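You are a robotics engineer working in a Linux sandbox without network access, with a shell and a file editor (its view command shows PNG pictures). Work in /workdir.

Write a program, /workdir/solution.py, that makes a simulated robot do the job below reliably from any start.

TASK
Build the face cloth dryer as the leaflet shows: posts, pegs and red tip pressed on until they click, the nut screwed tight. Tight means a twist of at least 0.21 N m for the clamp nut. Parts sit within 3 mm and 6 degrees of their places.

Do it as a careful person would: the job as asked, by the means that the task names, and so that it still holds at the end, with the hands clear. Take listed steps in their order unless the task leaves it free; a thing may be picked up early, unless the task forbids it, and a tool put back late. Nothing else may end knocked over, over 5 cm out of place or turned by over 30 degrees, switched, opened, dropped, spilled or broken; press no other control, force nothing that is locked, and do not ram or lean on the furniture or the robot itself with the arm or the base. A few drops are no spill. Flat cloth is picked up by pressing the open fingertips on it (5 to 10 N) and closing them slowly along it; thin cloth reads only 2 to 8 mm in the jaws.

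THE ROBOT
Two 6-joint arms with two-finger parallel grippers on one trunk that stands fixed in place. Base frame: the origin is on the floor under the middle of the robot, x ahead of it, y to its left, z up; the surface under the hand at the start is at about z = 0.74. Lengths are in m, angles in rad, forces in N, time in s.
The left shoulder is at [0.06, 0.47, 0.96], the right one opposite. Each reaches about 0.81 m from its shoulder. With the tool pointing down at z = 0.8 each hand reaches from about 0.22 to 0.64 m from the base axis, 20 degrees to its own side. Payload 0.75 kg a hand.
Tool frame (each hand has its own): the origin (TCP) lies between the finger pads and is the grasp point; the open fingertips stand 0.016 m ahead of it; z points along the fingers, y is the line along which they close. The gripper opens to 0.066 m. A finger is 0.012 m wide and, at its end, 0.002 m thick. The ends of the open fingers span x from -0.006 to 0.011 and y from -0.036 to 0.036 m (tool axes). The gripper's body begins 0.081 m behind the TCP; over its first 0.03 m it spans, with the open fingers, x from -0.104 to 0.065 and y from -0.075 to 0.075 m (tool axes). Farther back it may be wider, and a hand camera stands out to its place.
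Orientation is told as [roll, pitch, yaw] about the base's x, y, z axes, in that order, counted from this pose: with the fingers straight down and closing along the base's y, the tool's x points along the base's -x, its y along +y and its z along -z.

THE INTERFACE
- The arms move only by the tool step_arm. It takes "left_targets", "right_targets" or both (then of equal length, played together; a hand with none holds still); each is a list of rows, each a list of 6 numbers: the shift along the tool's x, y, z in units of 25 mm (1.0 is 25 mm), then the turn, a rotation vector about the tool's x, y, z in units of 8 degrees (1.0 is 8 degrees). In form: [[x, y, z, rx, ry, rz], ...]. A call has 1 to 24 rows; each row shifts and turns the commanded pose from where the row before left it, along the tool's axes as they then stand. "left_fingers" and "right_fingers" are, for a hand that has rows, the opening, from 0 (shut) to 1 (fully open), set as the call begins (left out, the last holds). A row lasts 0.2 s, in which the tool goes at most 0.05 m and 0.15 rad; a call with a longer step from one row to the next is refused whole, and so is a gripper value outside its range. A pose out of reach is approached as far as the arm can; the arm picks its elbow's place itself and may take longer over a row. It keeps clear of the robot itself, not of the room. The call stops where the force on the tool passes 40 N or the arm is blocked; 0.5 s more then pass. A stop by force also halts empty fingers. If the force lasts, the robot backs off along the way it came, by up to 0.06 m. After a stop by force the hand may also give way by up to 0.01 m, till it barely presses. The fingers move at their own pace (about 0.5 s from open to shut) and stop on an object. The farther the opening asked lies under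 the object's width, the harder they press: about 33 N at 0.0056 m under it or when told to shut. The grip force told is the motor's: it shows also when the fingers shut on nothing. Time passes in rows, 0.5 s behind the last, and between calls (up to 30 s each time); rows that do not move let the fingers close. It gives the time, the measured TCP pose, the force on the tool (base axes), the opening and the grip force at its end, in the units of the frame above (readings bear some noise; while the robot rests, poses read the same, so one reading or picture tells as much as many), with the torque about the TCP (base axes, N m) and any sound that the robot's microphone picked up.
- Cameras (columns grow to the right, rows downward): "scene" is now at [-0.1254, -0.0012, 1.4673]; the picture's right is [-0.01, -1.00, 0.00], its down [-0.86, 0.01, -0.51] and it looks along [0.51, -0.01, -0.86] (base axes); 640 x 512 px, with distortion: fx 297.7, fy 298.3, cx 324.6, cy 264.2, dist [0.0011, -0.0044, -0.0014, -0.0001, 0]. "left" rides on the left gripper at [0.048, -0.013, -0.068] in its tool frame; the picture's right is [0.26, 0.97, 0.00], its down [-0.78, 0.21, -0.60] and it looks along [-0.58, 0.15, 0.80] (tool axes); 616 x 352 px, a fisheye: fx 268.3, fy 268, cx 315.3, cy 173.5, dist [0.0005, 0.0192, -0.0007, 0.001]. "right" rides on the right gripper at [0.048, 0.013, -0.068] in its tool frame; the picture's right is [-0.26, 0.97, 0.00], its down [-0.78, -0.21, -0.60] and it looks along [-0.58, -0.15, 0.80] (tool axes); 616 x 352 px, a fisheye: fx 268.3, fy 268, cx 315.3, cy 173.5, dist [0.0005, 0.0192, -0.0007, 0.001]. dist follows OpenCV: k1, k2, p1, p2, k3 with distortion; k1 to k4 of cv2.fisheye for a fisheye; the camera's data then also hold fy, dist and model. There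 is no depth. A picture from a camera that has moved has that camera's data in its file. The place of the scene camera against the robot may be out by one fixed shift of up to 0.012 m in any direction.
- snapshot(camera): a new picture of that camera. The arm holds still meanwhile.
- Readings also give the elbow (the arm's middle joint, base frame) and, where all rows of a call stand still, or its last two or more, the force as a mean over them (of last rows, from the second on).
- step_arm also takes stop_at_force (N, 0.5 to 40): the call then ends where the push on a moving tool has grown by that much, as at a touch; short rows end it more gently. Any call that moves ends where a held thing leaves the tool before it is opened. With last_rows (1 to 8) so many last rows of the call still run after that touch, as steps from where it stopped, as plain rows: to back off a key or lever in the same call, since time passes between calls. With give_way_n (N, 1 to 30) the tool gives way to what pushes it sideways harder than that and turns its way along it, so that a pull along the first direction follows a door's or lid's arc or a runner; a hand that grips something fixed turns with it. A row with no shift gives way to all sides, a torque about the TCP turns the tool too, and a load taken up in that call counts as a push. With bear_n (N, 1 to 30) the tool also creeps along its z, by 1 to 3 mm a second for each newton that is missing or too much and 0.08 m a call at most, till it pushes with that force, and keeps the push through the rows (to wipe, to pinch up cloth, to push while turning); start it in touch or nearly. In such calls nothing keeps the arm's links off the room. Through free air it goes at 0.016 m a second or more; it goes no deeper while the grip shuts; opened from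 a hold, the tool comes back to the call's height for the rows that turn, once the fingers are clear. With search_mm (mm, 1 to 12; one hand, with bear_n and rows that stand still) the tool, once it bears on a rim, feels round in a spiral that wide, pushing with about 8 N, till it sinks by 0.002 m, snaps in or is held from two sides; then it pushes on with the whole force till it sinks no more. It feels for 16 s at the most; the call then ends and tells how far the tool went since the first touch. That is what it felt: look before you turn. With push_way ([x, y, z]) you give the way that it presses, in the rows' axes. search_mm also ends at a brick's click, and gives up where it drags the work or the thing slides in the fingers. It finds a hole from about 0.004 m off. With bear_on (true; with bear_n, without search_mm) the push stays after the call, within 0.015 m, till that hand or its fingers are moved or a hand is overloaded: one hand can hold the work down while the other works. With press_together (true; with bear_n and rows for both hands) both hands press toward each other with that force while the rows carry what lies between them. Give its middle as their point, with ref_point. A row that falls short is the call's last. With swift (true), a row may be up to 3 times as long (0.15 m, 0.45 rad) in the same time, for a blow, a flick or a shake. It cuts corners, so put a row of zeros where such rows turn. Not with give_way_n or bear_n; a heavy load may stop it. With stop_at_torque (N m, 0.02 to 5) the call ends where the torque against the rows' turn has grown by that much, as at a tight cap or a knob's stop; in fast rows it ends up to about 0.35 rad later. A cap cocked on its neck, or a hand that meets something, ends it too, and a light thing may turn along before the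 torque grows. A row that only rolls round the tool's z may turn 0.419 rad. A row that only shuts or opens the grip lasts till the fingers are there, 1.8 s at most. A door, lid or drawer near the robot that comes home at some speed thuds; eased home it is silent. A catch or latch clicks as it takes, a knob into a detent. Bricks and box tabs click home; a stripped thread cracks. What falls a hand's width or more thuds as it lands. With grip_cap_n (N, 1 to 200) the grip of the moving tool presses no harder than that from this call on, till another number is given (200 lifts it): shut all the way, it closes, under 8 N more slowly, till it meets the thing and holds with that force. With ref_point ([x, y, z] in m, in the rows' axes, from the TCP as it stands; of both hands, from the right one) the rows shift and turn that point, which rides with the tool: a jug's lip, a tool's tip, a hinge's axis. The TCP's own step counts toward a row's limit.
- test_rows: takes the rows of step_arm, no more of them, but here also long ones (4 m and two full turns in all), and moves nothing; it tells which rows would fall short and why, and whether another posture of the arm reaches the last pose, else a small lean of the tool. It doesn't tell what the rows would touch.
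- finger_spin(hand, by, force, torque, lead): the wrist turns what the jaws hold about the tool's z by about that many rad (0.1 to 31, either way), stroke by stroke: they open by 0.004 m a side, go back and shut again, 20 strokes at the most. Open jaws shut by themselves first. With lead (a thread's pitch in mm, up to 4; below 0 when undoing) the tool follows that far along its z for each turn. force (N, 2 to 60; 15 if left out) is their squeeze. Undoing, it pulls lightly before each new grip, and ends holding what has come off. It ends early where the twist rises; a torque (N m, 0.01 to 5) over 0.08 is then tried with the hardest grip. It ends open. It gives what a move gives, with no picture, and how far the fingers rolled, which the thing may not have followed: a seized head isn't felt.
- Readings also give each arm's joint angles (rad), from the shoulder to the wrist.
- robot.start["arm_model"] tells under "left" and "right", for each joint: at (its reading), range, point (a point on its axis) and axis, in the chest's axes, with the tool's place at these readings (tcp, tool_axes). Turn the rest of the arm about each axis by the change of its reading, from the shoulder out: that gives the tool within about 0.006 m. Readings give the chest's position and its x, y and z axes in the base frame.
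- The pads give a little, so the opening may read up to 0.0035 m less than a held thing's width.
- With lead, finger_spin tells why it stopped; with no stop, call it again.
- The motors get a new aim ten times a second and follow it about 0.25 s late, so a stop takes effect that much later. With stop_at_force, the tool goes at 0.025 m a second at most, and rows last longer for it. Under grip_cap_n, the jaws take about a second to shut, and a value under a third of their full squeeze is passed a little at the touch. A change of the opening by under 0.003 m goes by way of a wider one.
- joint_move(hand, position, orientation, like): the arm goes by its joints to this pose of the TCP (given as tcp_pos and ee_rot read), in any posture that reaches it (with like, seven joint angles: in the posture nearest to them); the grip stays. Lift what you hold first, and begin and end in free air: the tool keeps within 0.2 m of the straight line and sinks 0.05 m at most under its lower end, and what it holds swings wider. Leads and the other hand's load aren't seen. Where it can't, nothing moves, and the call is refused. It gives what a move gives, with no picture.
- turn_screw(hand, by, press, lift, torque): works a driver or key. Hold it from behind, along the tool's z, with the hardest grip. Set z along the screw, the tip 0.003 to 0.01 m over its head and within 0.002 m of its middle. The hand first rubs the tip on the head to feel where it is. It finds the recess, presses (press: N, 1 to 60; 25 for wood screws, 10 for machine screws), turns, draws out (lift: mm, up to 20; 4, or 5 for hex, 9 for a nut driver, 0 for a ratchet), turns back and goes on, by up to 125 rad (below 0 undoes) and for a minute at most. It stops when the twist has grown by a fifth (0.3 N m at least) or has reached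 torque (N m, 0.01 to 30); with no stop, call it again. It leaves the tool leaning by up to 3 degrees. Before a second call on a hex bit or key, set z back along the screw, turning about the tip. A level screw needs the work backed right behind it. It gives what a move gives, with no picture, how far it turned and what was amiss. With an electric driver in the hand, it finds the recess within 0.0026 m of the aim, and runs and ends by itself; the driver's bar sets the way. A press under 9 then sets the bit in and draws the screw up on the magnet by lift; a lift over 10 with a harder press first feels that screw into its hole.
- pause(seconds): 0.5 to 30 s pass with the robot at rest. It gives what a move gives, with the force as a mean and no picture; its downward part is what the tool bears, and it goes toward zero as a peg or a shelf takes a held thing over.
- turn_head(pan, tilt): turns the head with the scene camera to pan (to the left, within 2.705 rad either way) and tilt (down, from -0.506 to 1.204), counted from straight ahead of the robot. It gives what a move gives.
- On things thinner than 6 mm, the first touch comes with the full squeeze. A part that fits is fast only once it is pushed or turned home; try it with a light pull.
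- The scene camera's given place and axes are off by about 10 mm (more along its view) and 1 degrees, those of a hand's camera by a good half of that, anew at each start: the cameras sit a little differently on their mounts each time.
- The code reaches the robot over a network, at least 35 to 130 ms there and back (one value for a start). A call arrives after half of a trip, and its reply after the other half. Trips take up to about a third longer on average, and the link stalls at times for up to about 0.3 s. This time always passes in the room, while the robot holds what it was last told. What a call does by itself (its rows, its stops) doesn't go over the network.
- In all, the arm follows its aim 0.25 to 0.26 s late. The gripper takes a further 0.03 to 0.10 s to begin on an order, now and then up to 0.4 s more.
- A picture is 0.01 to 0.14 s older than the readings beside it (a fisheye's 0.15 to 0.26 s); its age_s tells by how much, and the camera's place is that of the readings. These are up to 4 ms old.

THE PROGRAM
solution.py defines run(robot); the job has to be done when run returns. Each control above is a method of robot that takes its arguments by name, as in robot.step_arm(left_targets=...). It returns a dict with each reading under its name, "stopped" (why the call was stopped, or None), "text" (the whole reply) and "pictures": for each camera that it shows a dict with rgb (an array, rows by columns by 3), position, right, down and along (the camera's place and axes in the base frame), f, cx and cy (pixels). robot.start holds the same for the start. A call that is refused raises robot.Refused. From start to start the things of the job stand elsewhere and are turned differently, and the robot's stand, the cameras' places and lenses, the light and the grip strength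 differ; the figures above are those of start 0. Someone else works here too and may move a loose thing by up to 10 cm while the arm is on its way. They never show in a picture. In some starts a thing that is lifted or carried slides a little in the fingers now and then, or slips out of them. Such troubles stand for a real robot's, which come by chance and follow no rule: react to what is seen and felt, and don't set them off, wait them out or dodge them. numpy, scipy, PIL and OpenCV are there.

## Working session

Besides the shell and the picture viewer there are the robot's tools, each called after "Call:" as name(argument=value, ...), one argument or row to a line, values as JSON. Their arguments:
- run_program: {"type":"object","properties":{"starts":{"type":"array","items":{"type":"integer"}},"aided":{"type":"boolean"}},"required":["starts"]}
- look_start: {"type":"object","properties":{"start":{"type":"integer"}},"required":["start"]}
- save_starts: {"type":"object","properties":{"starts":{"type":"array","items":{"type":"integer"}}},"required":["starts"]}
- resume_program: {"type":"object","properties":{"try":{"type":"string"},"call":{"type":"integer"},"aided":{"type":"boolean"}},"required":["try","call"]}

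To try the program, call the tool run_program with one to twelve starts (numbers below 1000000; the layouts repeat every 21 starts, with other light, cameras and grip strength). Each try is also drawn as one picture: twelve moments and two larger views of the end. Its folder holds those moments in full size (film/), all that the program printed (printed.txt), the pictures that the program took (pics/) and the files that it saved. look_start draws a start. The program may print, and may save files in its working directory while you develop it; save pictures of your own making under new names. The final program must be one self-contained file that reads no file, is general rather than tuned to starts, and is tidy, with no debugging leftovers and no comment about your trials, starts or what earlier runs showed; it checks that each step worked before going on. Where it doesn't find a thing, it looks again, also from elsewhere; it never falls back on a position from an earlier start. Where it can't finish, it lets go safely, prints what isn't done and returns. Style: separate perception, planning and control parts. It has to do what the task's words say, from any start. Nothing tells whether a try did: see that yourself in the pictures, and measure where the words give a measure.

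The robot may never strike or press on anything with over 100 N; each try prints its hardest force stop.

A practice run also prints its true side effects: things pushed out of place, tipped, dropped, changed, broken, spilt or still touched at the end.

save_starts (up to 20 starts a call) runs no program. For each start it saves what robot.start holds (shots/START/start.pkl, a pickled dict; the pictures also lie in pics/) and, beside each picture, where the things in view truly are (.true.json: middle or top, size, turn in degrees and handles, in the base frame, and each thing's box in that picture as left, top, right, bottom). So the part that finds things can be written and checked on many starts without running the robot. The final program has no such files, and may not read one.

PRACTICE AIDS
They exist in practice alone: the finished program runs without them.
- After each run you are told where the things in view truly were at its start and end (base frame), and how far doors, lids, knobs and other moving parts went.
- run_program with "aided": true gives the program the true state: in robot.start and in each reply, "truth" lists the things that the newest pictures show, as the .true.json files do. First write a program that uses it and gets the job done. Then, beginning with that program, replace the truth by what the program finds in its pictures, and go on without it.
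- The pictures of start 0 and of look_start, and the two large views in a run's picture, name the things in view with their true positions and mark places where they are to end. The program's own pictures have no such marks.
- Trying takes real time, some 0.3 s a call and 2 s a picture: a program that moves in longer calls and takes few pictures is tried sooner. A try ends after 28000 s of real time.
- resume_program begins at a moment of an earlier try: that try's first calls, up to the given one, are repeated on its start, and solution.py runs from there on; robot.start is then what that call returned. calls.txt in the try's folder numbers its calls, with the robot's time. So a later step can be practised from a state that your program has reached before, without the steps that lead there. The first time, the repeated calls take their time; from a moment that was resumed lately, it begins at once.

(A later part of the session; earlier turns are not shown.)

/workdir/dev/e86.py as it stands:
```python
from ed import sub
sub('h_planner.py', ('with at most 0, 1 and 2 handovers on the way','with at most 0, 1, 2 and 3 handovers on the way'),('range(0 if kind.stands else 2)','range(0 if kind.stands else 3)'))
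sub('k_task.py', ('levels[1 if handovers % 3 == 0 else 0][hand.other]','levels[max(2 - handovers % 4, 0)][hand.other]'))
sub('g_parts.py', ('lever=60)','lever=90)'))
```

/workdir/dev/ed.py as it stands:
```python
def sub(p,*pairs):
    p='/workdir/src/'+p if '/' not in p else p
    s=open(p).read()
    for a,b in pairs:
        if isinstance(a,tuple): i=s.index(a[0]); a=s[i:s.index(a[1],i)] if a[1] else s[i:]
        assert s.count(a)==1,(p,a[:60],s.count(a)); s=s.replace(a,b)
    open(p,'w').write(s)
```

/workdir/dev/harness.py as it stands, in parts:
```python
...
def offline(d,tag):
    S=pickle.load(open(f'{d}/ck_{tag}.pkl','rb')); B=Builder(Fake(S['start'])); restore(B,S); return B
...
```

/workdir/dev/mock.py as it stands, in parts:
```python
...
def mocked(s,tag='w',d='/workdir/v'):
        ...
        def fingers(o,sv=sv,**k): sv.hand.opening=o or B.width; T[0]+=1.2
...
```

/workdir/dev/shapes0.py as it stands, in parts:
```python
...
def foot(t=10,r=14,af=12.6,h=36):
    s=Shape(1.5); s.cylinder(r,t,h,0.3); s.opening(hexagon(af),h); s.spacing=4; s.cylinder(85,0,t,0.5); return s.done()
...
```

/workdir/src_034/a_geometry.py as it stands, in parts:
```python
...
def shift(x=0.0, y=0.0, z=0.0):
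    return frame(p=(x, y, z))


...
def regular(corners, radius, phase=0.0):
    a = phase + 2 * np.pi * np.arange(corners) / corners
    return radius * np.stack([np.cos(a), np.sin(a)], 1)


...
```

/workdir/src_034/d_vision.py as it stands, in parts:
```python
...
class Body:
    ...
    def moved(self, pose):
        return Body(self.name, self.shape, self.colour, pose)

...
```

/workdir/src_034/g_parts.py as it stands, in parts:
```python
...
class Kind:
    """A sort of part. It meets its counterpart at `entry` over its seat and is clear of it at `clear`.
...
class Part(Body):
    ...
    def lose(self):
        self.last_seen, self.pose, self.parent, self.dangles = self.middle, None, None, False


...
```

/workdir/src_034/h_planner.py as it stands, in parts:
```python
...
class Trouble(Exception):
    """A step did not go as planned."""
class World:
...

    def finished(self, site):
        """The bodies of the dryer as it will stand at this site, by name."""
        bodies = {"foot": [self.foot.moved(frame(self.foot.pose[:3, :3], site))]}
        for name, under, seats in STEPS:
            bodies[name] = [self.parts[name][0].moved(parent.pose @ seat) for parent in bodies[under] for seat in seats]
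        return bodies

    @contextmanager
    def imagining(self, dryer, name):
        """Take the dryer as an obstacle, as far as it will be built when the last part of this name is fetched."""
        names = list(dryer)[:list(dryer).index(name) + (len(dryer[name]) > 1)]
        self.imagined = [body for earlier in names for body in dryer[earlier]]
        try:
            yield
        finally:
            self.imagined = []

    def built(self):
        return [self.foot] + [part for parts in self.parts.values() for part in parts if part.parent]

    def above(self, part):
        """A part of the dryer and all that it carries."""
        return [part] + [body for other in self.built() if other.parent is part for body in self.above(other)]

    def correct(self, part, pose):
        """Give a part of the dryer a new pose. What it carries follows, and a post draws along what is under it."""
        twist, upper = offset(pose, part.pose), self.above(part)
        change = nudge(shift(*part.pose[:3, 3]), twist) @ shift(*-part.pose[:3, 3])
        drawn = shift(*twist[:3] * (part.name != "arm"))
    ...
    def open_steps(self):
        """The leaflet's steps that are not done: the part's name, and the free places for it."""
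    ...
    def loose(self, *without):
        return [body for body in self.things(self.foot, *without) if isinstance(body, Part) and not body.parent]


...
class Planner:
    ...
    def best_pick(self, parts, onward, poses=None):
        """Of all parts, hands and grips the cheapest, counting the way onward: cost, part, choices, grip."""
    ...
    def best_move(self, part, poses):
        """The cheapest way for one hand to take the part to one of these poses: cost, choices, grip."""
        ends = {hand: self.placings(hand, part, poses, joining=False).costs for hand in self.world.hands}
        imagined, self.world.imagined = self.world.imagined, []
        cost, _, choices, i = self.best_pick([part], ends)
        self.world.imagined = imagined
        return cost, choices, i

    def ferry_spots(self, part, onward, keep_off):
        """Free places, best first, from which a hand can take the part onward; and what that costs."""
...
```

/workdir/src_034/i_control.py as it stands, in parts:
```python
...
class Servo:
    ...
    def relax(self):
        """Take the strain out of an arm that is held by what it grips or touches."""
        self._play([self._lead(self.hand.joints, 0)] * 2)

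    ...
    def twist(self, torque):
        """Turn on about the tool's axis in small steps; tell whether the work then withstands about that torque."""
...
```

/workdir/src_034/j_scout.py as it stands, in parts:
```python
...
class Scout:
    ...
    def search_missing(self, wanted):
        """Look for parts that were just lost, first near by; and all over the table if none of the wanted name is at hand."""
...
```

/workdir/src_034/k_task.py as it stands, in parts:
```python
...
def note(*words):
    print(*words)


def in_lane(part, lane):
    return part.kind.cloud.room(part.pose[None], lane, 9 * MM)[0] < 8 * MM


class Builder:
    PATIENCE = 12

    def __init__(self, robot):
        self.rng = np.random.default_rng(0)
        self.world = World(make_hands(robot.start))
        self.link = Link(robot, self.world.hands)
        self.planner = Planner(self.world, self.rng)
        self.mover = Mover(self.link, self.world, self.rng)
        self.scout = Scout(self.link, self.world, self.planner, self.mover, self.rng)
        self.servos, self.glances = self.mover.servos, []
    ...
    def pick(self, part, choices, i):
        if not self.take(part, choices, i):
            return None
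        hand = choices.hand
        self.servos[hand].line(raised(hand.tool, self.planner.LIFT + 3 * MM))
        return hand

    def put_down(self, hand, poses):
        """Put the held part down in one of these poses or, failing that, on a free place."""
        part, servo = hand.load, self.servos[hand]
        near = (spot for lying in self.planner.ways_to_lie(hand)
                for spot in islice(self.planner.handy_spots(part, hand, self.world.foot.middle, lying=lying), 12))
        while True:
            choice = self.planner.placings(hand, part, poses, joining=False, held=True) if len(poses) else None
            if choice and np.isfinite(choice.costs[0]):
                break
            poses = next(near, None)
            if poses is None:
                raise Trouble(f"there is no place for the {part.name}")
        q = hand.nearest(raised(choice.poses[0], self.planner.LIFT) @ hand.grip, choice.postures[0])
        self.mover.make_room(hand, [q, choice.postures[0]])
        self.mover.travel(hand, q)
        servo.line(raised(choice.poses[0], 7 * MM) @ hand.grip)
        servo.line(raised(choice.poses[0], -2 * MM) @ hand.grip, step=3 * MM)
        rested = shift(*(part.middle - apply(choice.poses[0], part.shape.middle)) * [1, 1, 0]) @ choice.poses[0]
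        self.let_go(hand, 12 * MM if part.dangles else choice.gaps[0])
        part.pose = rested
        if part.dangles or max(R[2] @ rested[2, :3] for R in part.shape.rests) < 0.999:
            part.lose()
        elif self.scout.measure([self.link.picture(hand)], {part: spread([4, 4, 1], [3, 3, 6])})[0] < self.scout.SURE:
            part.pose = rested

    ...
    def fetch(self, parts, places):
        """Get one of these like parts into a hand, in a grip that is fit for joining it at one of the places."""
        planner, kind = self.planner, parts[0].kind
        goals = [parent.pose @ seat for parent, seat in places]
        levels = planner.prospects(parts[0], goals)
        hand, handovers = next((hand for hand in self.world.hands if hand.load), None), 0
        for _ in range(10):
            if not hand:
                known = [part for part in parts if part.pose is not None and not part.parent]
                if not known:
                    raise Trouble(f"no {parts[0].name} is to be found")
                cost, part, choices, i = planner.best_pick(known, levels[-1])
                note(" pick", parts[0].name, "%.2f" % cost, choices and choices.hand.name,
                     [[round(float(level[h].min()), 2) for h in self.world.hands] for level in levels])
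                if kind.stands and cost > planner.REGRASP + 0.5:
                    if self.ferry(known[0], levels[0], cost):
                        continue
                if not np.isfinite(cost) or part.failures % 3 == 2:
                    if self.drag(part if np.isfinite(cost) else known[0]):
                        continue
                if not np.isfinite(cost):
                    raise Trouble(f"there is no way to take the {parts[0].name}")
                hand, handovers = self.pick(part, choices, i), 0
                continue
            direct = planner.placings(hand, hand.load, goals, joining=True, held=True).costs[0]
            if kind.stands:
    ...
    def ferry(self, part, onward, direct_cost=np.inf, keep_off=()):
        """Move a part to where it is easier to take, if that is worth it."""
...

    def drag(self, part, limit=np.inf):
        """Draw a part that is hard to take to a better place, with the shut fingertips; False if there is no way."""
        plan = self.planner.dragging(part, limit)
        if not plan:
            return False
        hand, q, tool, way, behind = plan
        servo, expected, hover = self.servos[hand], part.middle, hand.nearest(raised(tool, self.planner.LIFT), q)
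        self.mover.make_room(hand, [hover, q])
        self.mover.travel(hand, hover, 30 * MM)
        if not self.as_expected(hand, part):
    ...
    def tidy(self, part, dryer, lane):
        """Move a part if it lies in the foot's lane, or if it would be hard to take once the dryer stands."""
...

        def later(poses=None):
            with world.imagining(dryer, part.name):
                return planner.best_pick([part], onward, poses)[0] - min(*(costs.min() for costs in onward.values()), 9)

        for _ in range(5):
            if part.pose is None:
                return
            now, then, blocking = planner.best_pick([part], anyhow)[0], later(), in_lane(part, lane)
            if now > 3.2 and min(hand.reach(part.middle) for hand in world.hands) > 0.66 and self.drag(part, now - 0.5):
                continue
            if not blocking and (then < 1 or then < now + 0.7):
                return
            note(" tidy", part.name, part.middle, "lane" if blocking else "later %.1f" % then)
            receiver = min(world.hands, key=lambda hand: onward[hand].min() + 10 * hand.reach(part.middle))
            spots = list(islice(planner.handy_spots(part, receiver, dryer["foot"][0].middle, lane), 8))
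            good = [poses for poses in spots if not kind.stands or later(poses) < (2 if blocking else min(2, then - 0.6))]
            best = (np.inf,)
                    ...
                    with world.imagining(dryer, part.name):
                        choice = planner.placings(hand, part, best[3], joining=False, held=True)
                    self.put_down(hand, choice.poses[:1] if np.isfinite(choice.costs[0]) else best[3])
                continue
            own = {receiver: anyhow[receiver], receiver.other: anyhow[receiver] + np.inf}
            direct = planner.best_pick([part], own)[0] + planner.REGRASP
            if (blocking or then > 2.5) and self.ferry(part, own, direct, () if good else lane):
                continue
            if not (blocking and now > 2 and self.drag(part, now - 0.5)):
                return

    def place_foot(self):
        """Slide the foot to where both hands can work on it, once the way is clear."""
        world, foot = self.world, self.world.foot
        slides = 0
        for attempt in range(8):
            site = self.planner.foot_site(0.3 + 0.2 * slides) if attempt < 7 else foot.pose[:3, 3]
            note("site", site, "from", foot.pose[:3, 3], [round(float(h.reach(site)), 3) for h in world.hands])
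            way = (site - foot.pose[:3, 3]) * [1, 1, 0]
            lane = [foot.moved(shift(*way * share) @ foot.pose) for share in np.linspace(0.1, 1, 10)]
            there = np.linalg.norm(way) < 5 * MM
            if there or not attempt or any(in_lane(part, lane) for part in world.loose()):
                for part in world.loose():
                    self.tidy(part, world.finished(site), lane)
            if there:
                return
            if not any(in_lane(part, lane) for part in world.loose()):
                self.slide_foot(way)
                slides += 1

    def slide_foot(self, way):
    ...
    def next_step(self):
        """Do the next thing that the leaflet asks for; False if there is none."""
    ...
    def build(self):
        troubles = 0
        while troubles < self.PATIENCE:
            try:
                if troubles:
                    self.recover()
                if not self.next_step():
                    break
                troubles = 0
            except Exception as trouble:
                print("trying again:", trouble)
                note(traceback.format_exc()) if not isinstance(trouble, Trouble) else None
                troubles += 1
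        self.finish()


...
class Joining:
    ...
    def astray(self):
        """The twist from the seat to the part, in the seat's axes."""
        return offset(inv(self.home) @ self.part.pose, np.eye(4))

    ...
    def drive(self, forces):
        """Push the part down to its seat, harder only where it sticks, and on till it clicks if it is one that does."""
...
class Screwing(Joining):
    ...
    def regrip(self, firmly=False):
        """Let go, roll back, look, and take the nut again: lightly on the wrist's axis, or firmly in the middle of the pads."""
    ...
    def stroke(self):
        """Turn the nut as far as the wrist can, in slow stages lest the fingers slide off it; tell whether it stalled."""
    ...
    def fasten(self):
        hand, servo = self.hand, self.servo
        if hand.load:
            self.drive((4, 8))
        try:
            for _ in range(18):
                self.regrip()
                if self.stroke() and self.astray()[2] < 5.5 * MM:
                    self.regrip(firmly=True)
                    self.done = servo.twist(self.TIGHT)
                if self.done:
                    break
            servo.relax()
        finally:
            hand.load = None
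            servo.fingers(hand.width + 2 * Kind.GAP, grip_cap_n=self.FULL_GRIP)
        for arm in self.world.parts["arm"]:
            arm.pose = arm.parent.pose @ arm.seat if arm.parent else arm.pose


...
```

View /workdir/v/a.png

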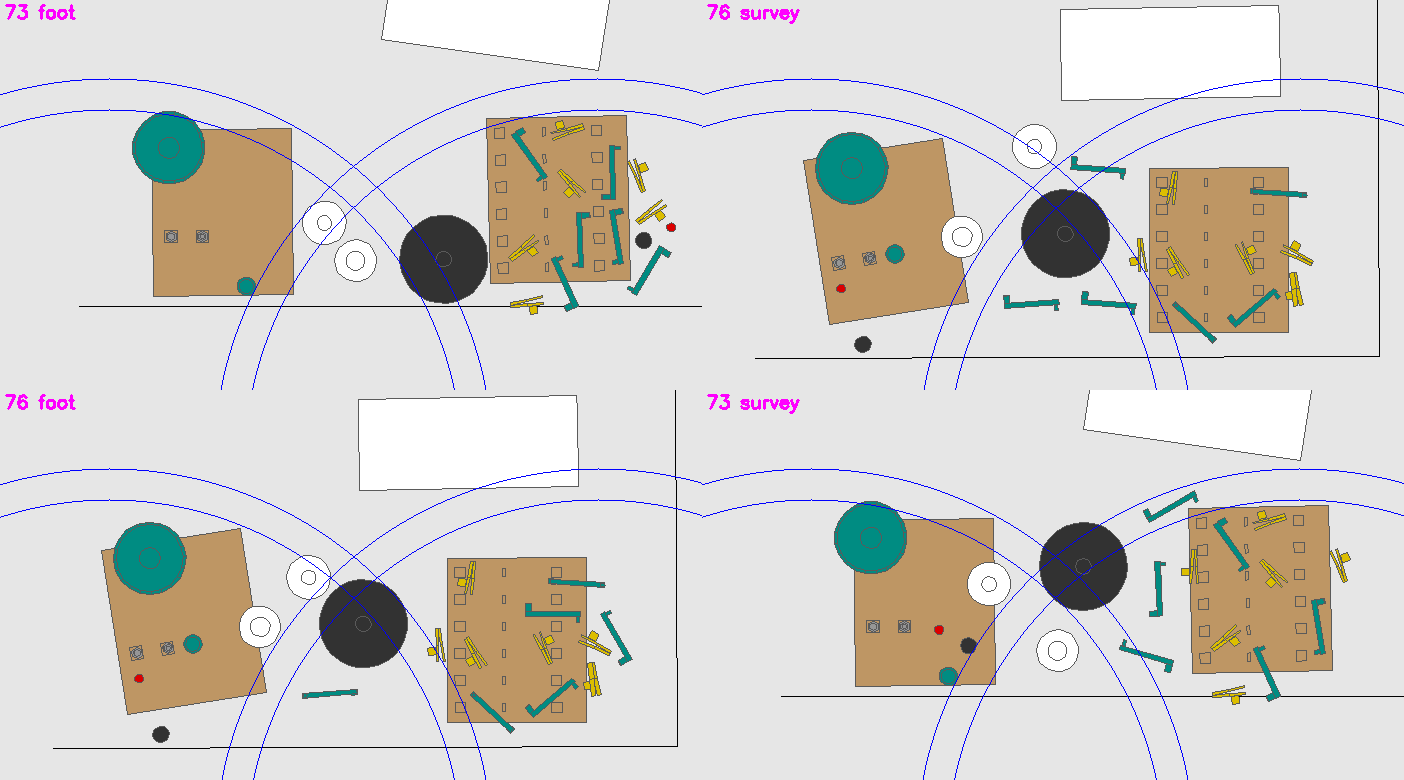

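```bash
cd /workdir/dev; grep -n 'heard' /workdir/runs/034_start81/notes.txt | tail -9 | cut -c1-120; python - <<'E'
from ed import sub
sub('k_task.py',
("""    def put_down(self, hand, poses):
""","""    def put_down(self, hand, poses, keep_off=()):
"""),
("self.world.foot.middle, lying=lying), 12))","self.world.foot.middle, keep_off, lying), 12))"),
("""        hand, handovers = next((hand for hand in self.world.hands if hand.load), None), 0
        for _ in range(10):
""","""        if not any(np.isfinite(costs).any() for costs in levels[0].values()):
            raise Trouble(f"no hand can bring the {parts[0].name} to its place")
        hand, handovers = next((hand for hand in self.world.hands if hand.load), None), 0
        for _ in range(10):
"""),
("""                    if self.ferry(known[0], levels[0], cost):
                        continue
""","""                    if self.ferry(known[0], levels[0], cost) or not np.isfinite(cost) and self.clear_berth(known[0], levels[0]):
                        continue
"""),
("""    def drag(self, part, limit=np.inf):
""","""    def clear_berth(self, part, onward):
        \"\"\"Move the loose parts off a place where this one could change hands; False if that would not help.\"\"\"
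        world, planner = self.world, self.planner
        others = [other for other in world.loose(part) if other.colour]
        with world.overlooking(others):
            pose = next((poses[0] for _, poses in planner.ferry_spots(part, onward, ())
                         if np.isfinite(planner.best_move(part, poses)[0])), None)
        if pose is None:
            return False
        berth = [part.moved(shift(*aside) @ pose) for aside in regular(6, 14 * MM)]
        blocking = [other for other in others if in_lane(other, berth)]
        note("  berth", pose[:3, 3], [other.name for other in blocking])
        for other in blocking:
            self.tidy(other, world.finished(world.foot.pose[:3, 3]), berth)
        return bool(blocking)

    def drag(self, part, limit=np.inf):
"""),
("""            now, then, blocking = planner.best_pick([part], anyhow)[0], later(), in_lane(part, lane)
""","""            (now, _, choices, i), then, blocking = planner.best_pick([part], anyhow), later(), in_lane(part, lane)
"""),
("""            if not (blocking and now > 2 and self.drag(part, now - 0.5)):
                return
""","""            if blocking and now > 2 and self.drag(part, now - 0.5):
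                continue
            if not (blocking and np.isfinite(now)):
                return
            if self.pick(part, choices, i):
                self.put_down(choices.hand, [], lane)
"""),
("""            if not any(in_lane(part, lane) for part in world.loose()):
                self.slide_foot(way)
                slides += 1
""","""            blocking = [part for part in world.loose() if in_lane(part, lane)]
            if not blocking or attempt > 2:
                self.slide_foot(way)
                slides += 1
                for part in blocking:
                    part.lose()
"""),
("""    PATIENCE = 12
""","""    PATIENCE, STEP_TIME = 12, 1400
"""),
("""        troubles = 0
        while troubles < self.PATIENCE:
""","""        troubles, began = 0, self.link.reading["time"]
        while troubles < self.PATIENCE and self.link.reading["time"] < began + self.STEP_TIME:
"""),
("""                    break
                troubles = 0
""","""                    break
                troubles, began = 0, self.link.reading["time"]
"""),
(("""        hand, servo = self.hand, self.servo
        if hand.load:
            self.drive((4, 8))""","""            servo.fingers(hand.width + 2 * Kind.GAP, grip_cap_n=self.FULL_GRIP)"""),
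"""        hand, servo = self.hand, self.servo
        stalled = not hand.load
        if hand.load:
            self.drive((4, 8))
        try:
            for _ in range(18):
                if stalled and self.astray()[2] < 5.5 * MM:
                    self.regrip(firmly=True)
                    self.done = servo.twist(self.TIGHT)
                if self.done:
                    break
                self.regrip()
                stalled = self.stroke()
            servo.relax()
        finally:
            hand.load, hand.width = None, self.kind.widths.max()
"""),
)
sub('h_planner.py',
("""    def built(self):
""","""    @contextmanager
    def overlooking(self, parts):
        \"\"\"Plan as if these parts were not there.\"\"\"
        poses = [part.pose for part in parts]
        for part in parts:
            part.pose = None
        try:
            yield
        finally:
            for part, pose in zip(parts, poses):
                part.pose = pose

    def built(self):
"""))
E
grep -n 'class Part' -A32 /workdir/src/g_parts.py; grep -n '"nut"' /workdir/src/g_parts.py; grep -n 'def stages' -A45 harness.py; cat > t133.py <<'E'
from mock import *
for d,tag,lim in (('/workdir/runs/034_start73','foot',5),('/workdir/runs/034_start76','foot',1)):
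    B=mocked('',tag,d); W=B.world; print('nut widths',np.unique(W.parts['nut'][0].kind.widths))
    core.note=lambda *w:print(*w); W.foot_placed=tag=='foot' and lim>1
    for _ in range(lim):
        try: B.next_step()
        except core.Trouble as e: print('!!',e)
    print(W.foot.pose[:3,3],W.open_steps()[0][0],B.worst)
E
time python t133.py 2>&1 | grep -v 'joint\|moved\|fits\|hover\|touch\|RESULT' | cut -c1-140 | head -120
```

```text
47:[140 257s 81c]       step_arm ['heard: snap']
68:[176 301s 85c]       step_arm ['heard: snap']
88:[209 347s 88c]       step_arm ['heard: snap']
459:[862 1328s 169c]       step_arm ['heard: snap']
481:[893 1368s 174c]       step_arm ['heard: snap']
625:[1054 1648s 301c]       step_arm ['heard: snap']
654:[1094 1708s 307c]       step_arm ['heard: snap']
697:[1168 1816s 317c]       step_arm ['heard: snap']
739:[1257 1941s 327c]       step_arm ['heard: snap']
132:class Part(Body):
133-    def __init__(self, name, kind):
134-        super().__init__(name, kind.shape, kind.colour)
135-        self.kind = kind
136-        self.parent = self.seat = self.last_seen = self.fault = None
137-        self.failures = self.doubts = self.setbacks = 0
138-        self.dangles = False
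139-
140-    def lose(self):
141-        self.last_seen, self.pose, self.parent, self.dangles = self.middle, None, None, False
142-
143-
144-def make_parts():
145-    """The parts by name."""
146-    kinds = {
147-        "foot": Kind(foot_shape(), "dark", round_pinch(24, 29.2, (8,), 4)),
148-        "dish": Kind(dish_shape(), "teal", round_pinch(13, 39.5, (2, 4, 5.2)), 24),
149-        "short post": Kind(short_post_shape(), None, post_grasps((50, 75, 100)), 22, clicks=True, stands=False),
150-        "coupler": Kind(coupler_shape(), "teal", round_pinch(22, 26.8, (7,), 4), 16, clicks=True),
151-        "threaded post": Kind(threaded_post_shape(), None, post_grasps((40, 62, 84)), 16, clicks=True, stands=False),
152-        "hub": Kind(hub_shape(), "white", round_pinch(29, 28, (3, 6), 4), 34.4, 70.4),
153-        "arm": Kind(arm_shape(), "teal", arm_grasps(), 15.9, stands=False),
154-        "cover": Kind(cover_shape(), "white", round_pinch(10, 36.4, (2.5, 5)), 30.1, 39.4, slack=4),
155-        "nut": Kind(nut_shape(), "dark", nut_grasps(), 23.4, spare=13),
156-        "red tip": Kind(tip_shape(), "red", round_pinch(9, 17, (2, 5)), 8.6, clicks=True),
157-        "peg": Kind(peg_shape(), "yellow", peg_grasps(), 10.9, clicks=True, stands=False, raked=True),
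158-    }
159-    return {name: [Part(name, kind) for _ in range(6 if name in ("arm", "peg") else 1)] for name, kind in kinds.items()}
160-
161-
162-# The leaflet's steps: each part, the part that it goes on, and its seats there.
163-STEPS = [
164-    ("dish", "foot", [shift(z=12 * MM)]),
155:        "nut": Kind(nut_shape(), "dark", nut_grasps(), 23.4, spare=13),
171:    ("nut", "threaded post", [shift(z=138.6 * MM)]),
52:def stages(robot,ck=None,until=None,limit=2600,skip=(),few=False):
53-    """run the job from a checkpoint, saving one after each step"""
54-    B=begin(robot,ck); W=B.world; step=B.next_step; core.STEPS[:]=[s for s in STEPS if s[0] not in skip]
55-    if few:
56-        core.STEPS[5]=('arm','hub',STEPS[5][2][::3]); o=W.open_steps
57-        W.open_steps=lambda:[(n,q) for n,p in o() for q in [[x for x in p if n!='peg' or x[0].parent]] if q]
58-    def next_step():
59-        if B.link.reading['time']>limit: raise Halt('time')
60-        name='survey' if not W.surveyed else 'foot' if not W.foot_placed else W.open_steps()[0][0] if W.open_steps() else None
61-        try: r=step()
62-        except Trouble: B.save('trouble%d'%B.link.robot.n); raise
63-        if name:
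64-            tag=name.replace(' ','')+(str(sum(p.parent is not None for p in W.parts[name])) if name not in ('survey','foot') else ''); B.save(tag)
65-            if tag==until: raise Halt('until')
66-        return r
67-    B.next_step=next_step
68-    try: B.build()
69-    except Halt as e: core.note('HALT',e)
70-    except Exception: core.note(traceback.format_exc()); print(traceback.format_exc()[-200:])
71-    print('open:',[(n,len(p)) for n,p in W.open_steps()][:2])
72-    return B
nut widths [0.031]
 pick dish inf None [[inf, 0.01]]
  ferry inf + 0.45
  ferry inf + 0.54
  ferry inf + 0.66
  berth [ 0.486 -0.     0.74 ] ['hub', 'cover']
 tidy hub [0.521 0.056 0.757] lane
  look hub 0.90 [0. 0. 0. 0. 0. 0.]
  grip hub right miss [ 0. -0.  0.] width 28.0/28.0
 tidy cover [ 0.449 -0.004  0.748] lane
  look cover 0.90 [0. 0. 0. 0. 0. 0.]
  grip cover right miss [ 0. -0. -0.] width 36.4/36.4
 pick dish inf None [[inf, 0.01]]
  ferry 0.20 + 0.44
  look dish 0.90 [0. 0. 0. 0. 0. 0.]
  grip dish left miss [0. 0. 0.] width 39.5/39.5
 pick dish 0.44 right [[inf, 0.01]]
  look dish 0.90 [0. 0. 0. 0. 0. 0.]
  grip dish right miss [0. 0. 0.] width 39.5/39.5
 pick short post 1.32 left [[1.07, 0.18], [1.07, 0.18], [1.07, 0.18], [1.07, 0.18]]
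  look short post 0.90 [0. 0. 0. 0. 0. 0.]
  grip short post left miss [-0.  0.  0.] width 19.0/19.0
  direct 2.42 handover 1.27
  meet short post 0.90 [0. 0. 0. 0. 0. 0.]
  home [-0.  -0.  -0.5]
  grip short post right miss [-0.  0.  0.] width 19.0/19.0
  direct 0.37 handover 1.97
 pick coupler 1.20 left [[1.15, 0.01]]
  look coupler 0.90 [0. 0. 0. 0. 0. 0.]
  grip coupler left miss [0. 0. 0.] width 26.8/26.8
 pick threaded post 1.17 left [[0.92, 0.27], [0.92, 0.27], [0.92, 0.27], [0.92, 0.27]]
  look threaded post 0.90 [0. 0. 0. 0. 0. 0.]
  grip threaded post left miss [-0. -0.  0.] width 19.0/19.0
  direct 1.02 handover 1.28
 pick hub 0.26 right [[inf, 0.02]]
  look hub 0.90 [0. 0. 0. 0. 0. 0.]
  grip hub right miss [ 0. -0. -0.] width 28.0/28.0
[ 0.452 -0.173  0.74 ] arm []
nut widths [0.031]
site [0.354 0.081 0.74 ] from [ 0.5   -0.019  0.74 ] [0.487, 0.625]
 tidy arm [0.366 0.046 0.752] lane
  ferry inf + 0.06
  ferry inf + 0.07
  ferry inf + 0.07
  ferry inf + 0.07
  ferry inf + 0.08
  ferry inf + 0.08
  ferry inf + 0.08
  ferry inf + 0.10
  look arm 0.90 [0. 0. 0. 0. 0. 0.]
  grip arm left miss [-0. -0.  0.] width 9.6/9.6
  look foot 0.90 [0. 0. 0. 0. 0. 0.]
  grip foot right miss [-0. -0.  0.] width 29.2/29.2
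  tug 5.0 [ 0. -0.  0.]
  foot 0.90 [0.354 0.081 0.74 ]
site [0.354 0.081 0.74 ] from [0.354 0.081 0.74 ] [0.487, 0.625]
[0.354 0.081 0.74 ] dish []
real	0m38.405s
user	0m37.953s
sys	0m0.136s
```

```bash
cd /workdir/dev; python - <<'E'
from ed import sub
sub('k_task.py',("""                for part in blocking:
                    part.lose()
""","""                for part in blocking:
                    part.lose()
                    self.scout.search_missing(part.name)
"""))
E
python nl.py 034_start81 898 918 'moved|crown' | cut -c1-150; python fv.py 034_start81 905 918 947 2>&1 | tail -3; grep -n 'def peg_shape' -A28 /workdir/src/c_shapes.py
```

```text
898 1372s fits [0.8 0.61] [0.79 0.63]
898 1372s joint [0.8 0.61] [0.3 0.8 0.8 -0.7 -0.6 -0.9] astray [-0 0.3 0.9 -0.5 -1.5 -0.1]
898 1372s RESULT peg clicks 1 [-0 0.3 0.9 -0.5 -1.5 -0.1]
898 1372s CHECK peg1
898 1372s pick peg 1.25 right [[0.39, 0.25], [0.39, 0.25], [0.39, 0.25], [0.39, 0.25]]
904 1382s look peg 0.82 [0.4 0.2 1.1 -0.3 -1.8 0.2]
908 1387s grip peg right miss [-0.5 0.5 -0.2] width 29.5/30.3
909 1389s direct 0.47 handover 2.09
918 1410s fits [0.59 0.53] [0.62 0.56]
918 1410s joint [0.62 0.56] [-0.4 0.3 0.3 0.1 0.1 -0.6] astray [-1.2 0.6 28.3 -1.2 1.6 -3.2]
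    f=n if isinstance(n,dict) else next(f for f in s.F if f['n']==n); n=f['n']; restore(s.B,f[when]); H=s.B.world.hands; pics=[]
                                   ~~~~^^^^^^^^^^^^^^^^^^^^^^^^^^^^^
StopIteration
87:def peg_shape():
88-    """A socket for the arm's pin, with two jaws beside it."""
89-    s = Shape(1.3, spine=shift(15.9 * MM, 0, -3.9 * MM))
90-    s.cylinder(7.5, 0, 13.7, 0.1)
91-    s.circle(3.9, 0, -1, hole=True)
92-    s.block(6, 11.9, -3, 3, 2, 11.7)
93-    s.spacing = 1.8
94-    for side in (1, -1):
95-        sections = ((-35.7, 0.2, 4.5), (-3.9, 2.0, 6.15), (27.9, 5.1, 7.8))
96-        s.loft([(z, rectangle(*sorted([side * a, side * b]), -5.15, 5.15)) for z, a, b in sections], at=shift(15.9))
97-    return s.done()
98-
99-
100-def short_post_shape():
101-    s = Shape(1.5, symmetry=6)
102-    s.spigot(lambda inset: hexagon(14 - 2 * inset), 22, 0, 1.5, 1.5)
103-    s.spigot(lambda inset: hexagon(12 - 2 * inset), 117, 133, 1.5, 1.5)
104-    s.spacing = 2.5
105-    s.prism(hexagon(19), 22, 117)
106-    return s.done()
107-
108-
109-def threaded_post_shape():
110-    s = Shape(1.5, symmetry=6)
111-    s.spigot(lambda inset: hexagon(13 - 2 * inset), 16, 0, 1.4, 1.4)
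112-    s.spigot(lambda inset: hexagon(14 - 2 * inset), 91.6, 126, 1.4, 1.4)
113-    s.cylinder(3.9, 126, 162, 1, rims=(1,))
114-    s.spacing = 2.5
115-    s.prism(hexagon(19), 16, 91.6)
```

View /workdir/v/a.png

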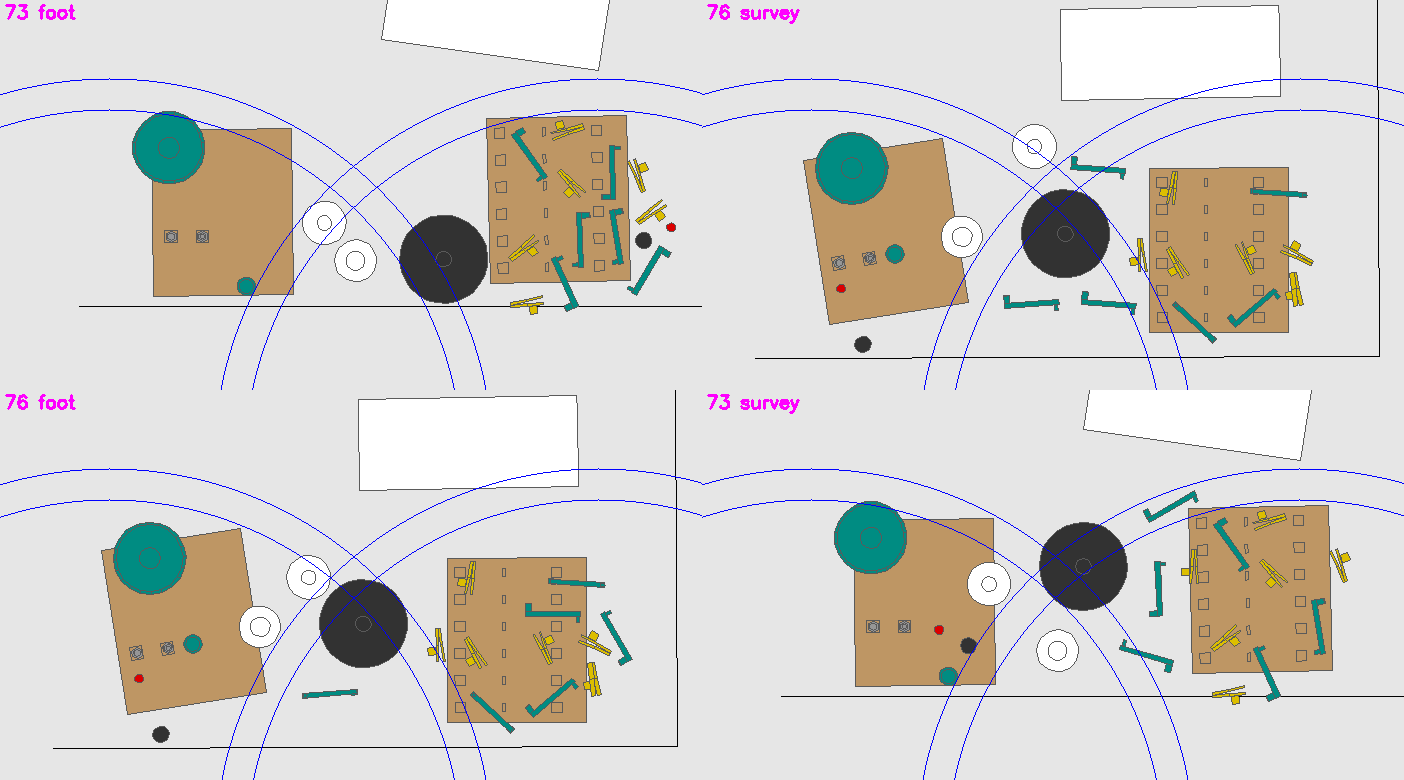

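```bash
cd /workdir/dev; python fv.py 034_start81 904 918 947 2>&1 | tail -3; grep -n 'def heed_limbs' -B3 -A32 /workdir/src/e_search.py; grep -n 'limbed' /workdir/src/*.py; grep -n 'def measure' -A32 /workdir/src/j_scout.py | head -60
```

```text
91-        best = trials[:1] + self._refitted([trials[1 + i] for i in np.argsort(-self.coverage(trials)[1:])[:3]])
92-        body.pose = best[np.argmax(self.merits(best) + 0.03 * np.eye(len(best))[0])].pose
93-
94:    def heed_limbs(self, body):
95-        """Give the body another of its lookalike poses only if its limbs plainly show so; tell whether they do."""
96-        trials = [body.moved(body.pose @ change) for change in body.shape.lookalikes]
97-        areas = np.array([self.limb_area(trial) for trial in trials])
98-        needed, areas[1::2] = max(areas[0] + self.PLAIN_AREA, -self.PLAIN_AREA), areas[1::2] - 40
99-        rivals = self._refitted([trials[1 + i] for i in np.argsort(-areas[1:])[:4] if areas[1 + i] > needed - 80])
100-        merits = {trial: self.limb_area(trial) + 150 * support(self.pictures, trial, self.others)[0] for trial in [body] + rivals}
101-        merits = {rival: merits[rival] for rival in rivals if self.limb_area(rival) > needed and merits[rival] > merits[body] + self.PLAIN_AREA}
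102-        body.pose = max(merits, key=merits.get, default=body).pose
103-        return bool(merits)
104-
105-
106-def behind(picture, body, other):
107-    eye = picture.pose[:3, 3]
108-    return np.linalg.norm(body.middle - eye) > np.linalg.norm(other.middle - eye) + body.shape.radius
109-
110-
111-def find_boards(picture, table, size=(317 * MM, 266 * MM), cell=4 * MM):
112-    """Frames at the middles of the two wooden boards, the left one first; None if not both show."""
113-    peaks = []
114-    plane = grid([-0.45, -0.9, 0], [0.45, 0.9, 0], cell)[:, :, 0]
115-    inner, outer = (tuple(int((side + grown) / cell) | 1 for side in size[::-1]) for grown in (0, 0.04))
116-    for yaw in np.arange(-30, 31, 1.5) * DEG:
117-        points = apply(frame(rz(yaw), (0.55, 0, table + 8 * MM)), plane)
118-        pixels = picture.project(points.reshape(-1, 3)).reshape(*plane.shape[:2], 2)
119-        gain = (picture.lookup(picture.colour("wood"), pixels) - picture.lookup(picture.colour("table"), pixels))
120-        gain = gain * picture.lookup(picture.clear, pixels)
121-        within, around = (cv2.boxFilter(gain, -1, box, normalize=False) for box in (inner, outer))
122-        score = within / np.prod(inner) - (around - within) / (np.prod(outer) - np.prod(inner))
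123-        for _ in range(2):
124-            best = np.unravel_index(score.argmax(), score.shape)
125-            peaks.append((score[best], frame(rz(yaw), points[best])))
126-            score[:, max(best[1] - inner[0], 0):best[1] + inner[0]] = -1
/workdir/src/a_geometry.py:146:    def __init__(self, spacing=1.5, symmetry=1, spine=None, limbed=False):
/workdir/src/a_geometry.py:149:        limbed: its last solid is that bar, and only the others tell which way round it lies.
/workdir/src/a_geometry.py:151:        self.spacing, self.symmetry, self.spine, self.limbed = spacing, symmetry, spine, limbed
/workdir/src/c_shapes.py:79:    s = Shape(1.2, spine=frame(ry(np.pi / 2), np.array([47.3, 0, 4.85]) * MM), limbed=True)
/workdir/src/e_search.py:311:        if body.shape.limbed:
/workdir/src/j_scout.py:235:                judge.heed_limbs(body) if body.shape.limbed else judge.reconsider(body)
/workdir/src/k_task.py:560:        if part.shape.limbed and self.astray()[2] > self.kind.entry and Judge(pictures, part, self.world.things()).heed_limbs(part):
228:    def measure(self, pictures, doubts, anchor=0, reconsider=False):
229-        """Fit bodies to the pictures, exactly so in one picture's frame; tell how well each is confirmed."""
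230-        others = self.world.things(*(member for body in doubts for member in body.members))
231-        Fit(pictures, doubts, others, anchor=pictures[anchor], jitter=7).lock_on(self.rng).run((), (1.5, 1.2, 1.2))
232-        for body in doubts:
233-            if reconsider and body.shape.spine is not None:
234-                judge = Judge(pictures, body, others)
235-                judge.heed_limbs(body) if body.shape.limbed else judge.reconsider(body)
236-            if body.shape.symmetry == 6 and len(body.members) == 1:
237-                body.pose = body.pose @ frame(rz(turn_of_holes(pictures, body, others + list(doubts))))
238-        return [support(pictures, body, others + list(doubts))[0] for body in doubts]
239-
240:    def measure_joined(self, pictures, part, guide):
241-        """Fit a part and the guide that it is in as one body, then each by itself within the joint's play."""
242-        pair, relative = together(guide.members + [part]), inv(guide.pose) @ part.pose
243-        self.measure(pictures, {pair: spread(3, [1, 1, 3])})
244-        guide.pose, part.pose = pair.pose, pair.pose @ relative
245-        return self.measure(pictures, {part: spread([0.7, 0.7, 2.5], [2, 2, 3]), guide: spread([0.5, 0.5, 1.5], 0.3)})
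246-
247:    def measure_crown(self, pictures):
248-        """Measure the threaded post with all that it carries, which turns a little in its joints."""
249-        self.world.straighten()
250-        post = self.world.parts["threaded post"][0]
251-        crown = together(self.world.above(post))
252-        share, = self.measure(pictures, {crown: spread([3, 3, 2], [1, 1, 8])})
253-        note("  crown %.2f" % share, fmt(offset(crown.pose, post.pose)))
254-        if share > self.FAINT:
255-            self.world.correct(post, crown.pose)
256-
257-    def watch(self, hand, points, eye, acting, postures):
258-        """Bring a hand to where it sees these points across the sight from an eye, clear of the acting hand in all those postures."""
259-        world = self.world
260-        sweep = [body for q in postures for body in acting.bodies(q)]
261-        blockers = acting.bodies(postures[0]) + [body for body in world.things(acting.load) if body.middle[2] > 0.8]
262-        for depth in (0.1, 0.15, 0.25):
263-            q = self.planner.best_view(hand, points, blockers, world.obstacles() + sweep, eye, depth)
264-            try:
265-                if q is not None:
266-                    self.mover.travel(hand, q, WIDE_OPEN, may_send_away=False)
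267-                    return True
268-            except Trouble as trouble:
269-                print("a view is left out:", trouble)
270-        return False
```

View /workdir/v/a.png

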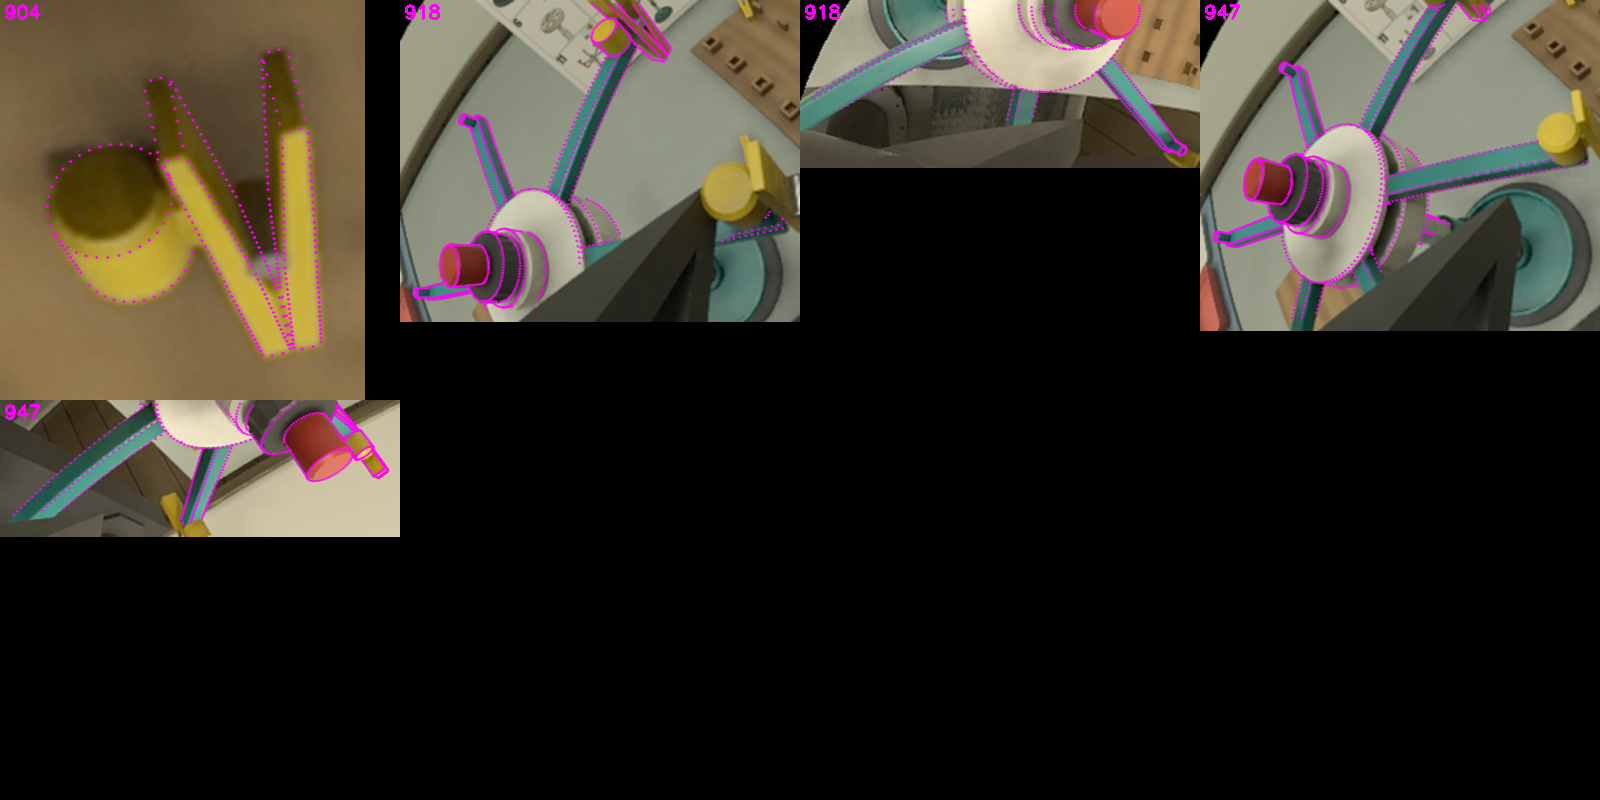

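```bash
cd /workdir/dev; cat t116.py fv.py; python - <<'E'
from harness import *
B=offline('/workdir/runs/034_start81','peg2')
for p in B.world.parts['peg']:
    if p.parent: print(p.middle,p.pose[:3,3],p.fault)
E
```

```text
"""survey pictures of a run: t116.py RUN ck n0 n1 x y z  -> crops round a point, with known bodies drawn"""
from fv import *
def pics_between(R,n0,n1):
    H=R.B.world.hands; out=[]; last=next(R.call(m)[2] for m in range(n0-1,-1,-1) if R.call(m)[0]!='snapshot')
    for n in range(n0,n1+1):
        name,k,r=R.call(n)[:3]
        if name!='snapshot': last=r
        if name=='snapshot' and k['camera']!='scene':
            h=next(h for h in H if h.name==k['camera'])
            L=R.B.link; L.reading=last
            for g in H: L._update(g,shift(*-np.median(L.biases[g],0))@tool_read(last,g.name))
            L._update(h,camera_frame(r['pictures'][h.name])@inv(h.rig.nominal_mount))
            p=Picture(r['pictures'][h.name],h.rig,h.joints,h.opening,h.other.bodies()); p.n=n; out.append(p)
    return out
if __name__=='__main__':
    R=Replay(sys.argv[1]); restore(R.B,pickle.load(open(R.d+'/ck_%s.pkl'%sys.argv[2],'rb')))
    P=pics_between(R,int(sys.argv[3]),int(sys.argv[4])); pt=np.array([float(a) for a in sys.argv[5:8]]); W=R.B.world
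    for p in W.parts['arm']+W.parts['peg']: print(p.name,None if p.pose is None else (np.round(p.middle,3),np.round(p.pose[2,:3],2)),bool(p.parent))
    P=[p for p in P if p.lookup(p.clear,p.project(pt[None]))[0]>0]; P.sort(key=lambda p:np.linalg.norm(p.pose[:3,3]-pt)); ims=[]
    for p in P[:8]:
        w=int(0.09/np.linalg.norm(p.pose[:3,3]-pt)*268); c=np.clip(p.project(pt[None])[0].astype(int),w,p.size-w)
        ims.append(draw(p,[b for b in W.loose() if np.linalg.norm(b.middle-pt)<0.15],300,(c[0]-w,c[1]-w,c[0]+w,c[1]+w),gamma=.7,others=W.things()))
    mosaic(ims,4,'/workdir/v/a.png',[p.n for p in P[:8]])
"""usage: fv.py RUN n1 n2 ... [z=size] : draws the fits that ended at these call numbers"""
from harness import *
def fits(d):
    f=open(d+'/fits.pkl','rb'); out=[]
    while True:
        try: out.append(pickle.load(f))
        except EOFError: return out
def rundir(r): return glob.glob('/workdir/runs/%s*'%r)[0]
class Replay:
    def __init__(s,r):
        s.d=rundir(r); s.L=load(s.d); s.F=fits(s.d)
        ck=glob.glob(s.d+'/ck_*.pkl'); st=s.L[0][2]
        n0=int(open(s.d+'/n0').read()) if os.path.exists(s.d+'/n0') else int(open(s.d+'/notes.txt').read().split()[0][1:])
        s.n0=n0; s.B=Builder(Fake(pickle.load(open('/workdir/shots/0/start.pkl','rb'))))
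        s.parts=[p for ps in s.B.world.parts.values() for p in ps]
    def call(s,n): return s.L[n-s.n0]
    def fit(s,n,when='after'):
        f=n if isinstance(n,dict) else next(f for f in s.F if f['n']==n); n=f['n']; restore(s.B,f[when]); H=s.B.world.hands; pics=[]
        for h,q,op,jit in f['pics']:
            m=n
            at=(H[h].rig.chain.tool(q)@H[h].rig.nominal_mount)[:3,3]; cand=[]
            while m>max(n-25,s.n0):
                if H[h].name in s.call(m)[2].get('pictures',{}) and s.call(m)[0]=='snapshot': cand.append((round(np.linalg.norm(camera_frame(s.call(m)[2]['pictures'][H[h].name])[:3,3]-at)/2e-4),-m))
                m-=1
            m=-min(cand)[1]
            p=Picture(s.call(m)[2]['pictures'][H[h].name],H[h].rig,q,op,H[h].other.bodies())
            if when=='after': p.jitter=jit
            pics.append(p)
        bodies=[s.parts[i] for i in f['doubts']]
        for k,i in enumerate(f['doubts']):
            if i in f.get('groups',{}):
                bodies[k]=together([s.parts[m] for m in f['groups'][i][0]])
                if when=='after': bodies[k].pose=f['groups'][i][1]
        return f,pics,bodies
if __name__=='__main__':
    R=Replay(sys.argv[1]); o=dict(a.split('=') for a in sys.argv[2:] if '=' in a); ims=[];lab=[]
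    for n in [int(a) for a in sys.argv[2:] if '=' not in a]:
        f,pics,bodies=R.fit(n,'before' if o.get('redo') else o.get('when','after'))
        if o.get('redo'):
            old=[b.pose for b in bodies]; t=time.time(); r=R.B.scout.measure(pics,dict(zip(bodies,f['doubts'].values())),**f['k'])
            print(n,np.round(f['r'],2),np.round(r,2),*[np.round(offset(b.pose,T)/([MM]*3+[DEG]*3),1) for b,T in zip(bodies,old)],'%.1fs'%(time.time()-t))
        for p in pics:
            box='auto'
            if 'w' in o:
                c=p.project(apply(bodies[0].pose,np.array(eval(o.get('at','[0,0,0]')))*MM)[None])[0].astype(int); w=int(o['w'])//2
                c=np.clip(c,w,p.size-w); box=(c[0]-w,c[1]-w,c[0]+w,c[1]+w)
            if o.get('full'): box=None
            ims.append(draw(p,[] if o.get('raw') else bodies,float(o.get('z',400)),box,gamma=float(o.get('g',.7)),others=R.B.world.things(*[m for b in bodies for m in b.members])+bodies)); lab.append(n)
    mosaic(ims,int(o.get('c',4)),'/workdir/v/a.png',lab)
[ 0.292 -0.208  1.01 ] [ 0.296 -0.201  1.014] None
[ 0.42  -0.215  1.011] [ 0.416 -0.207  1.015] None
```

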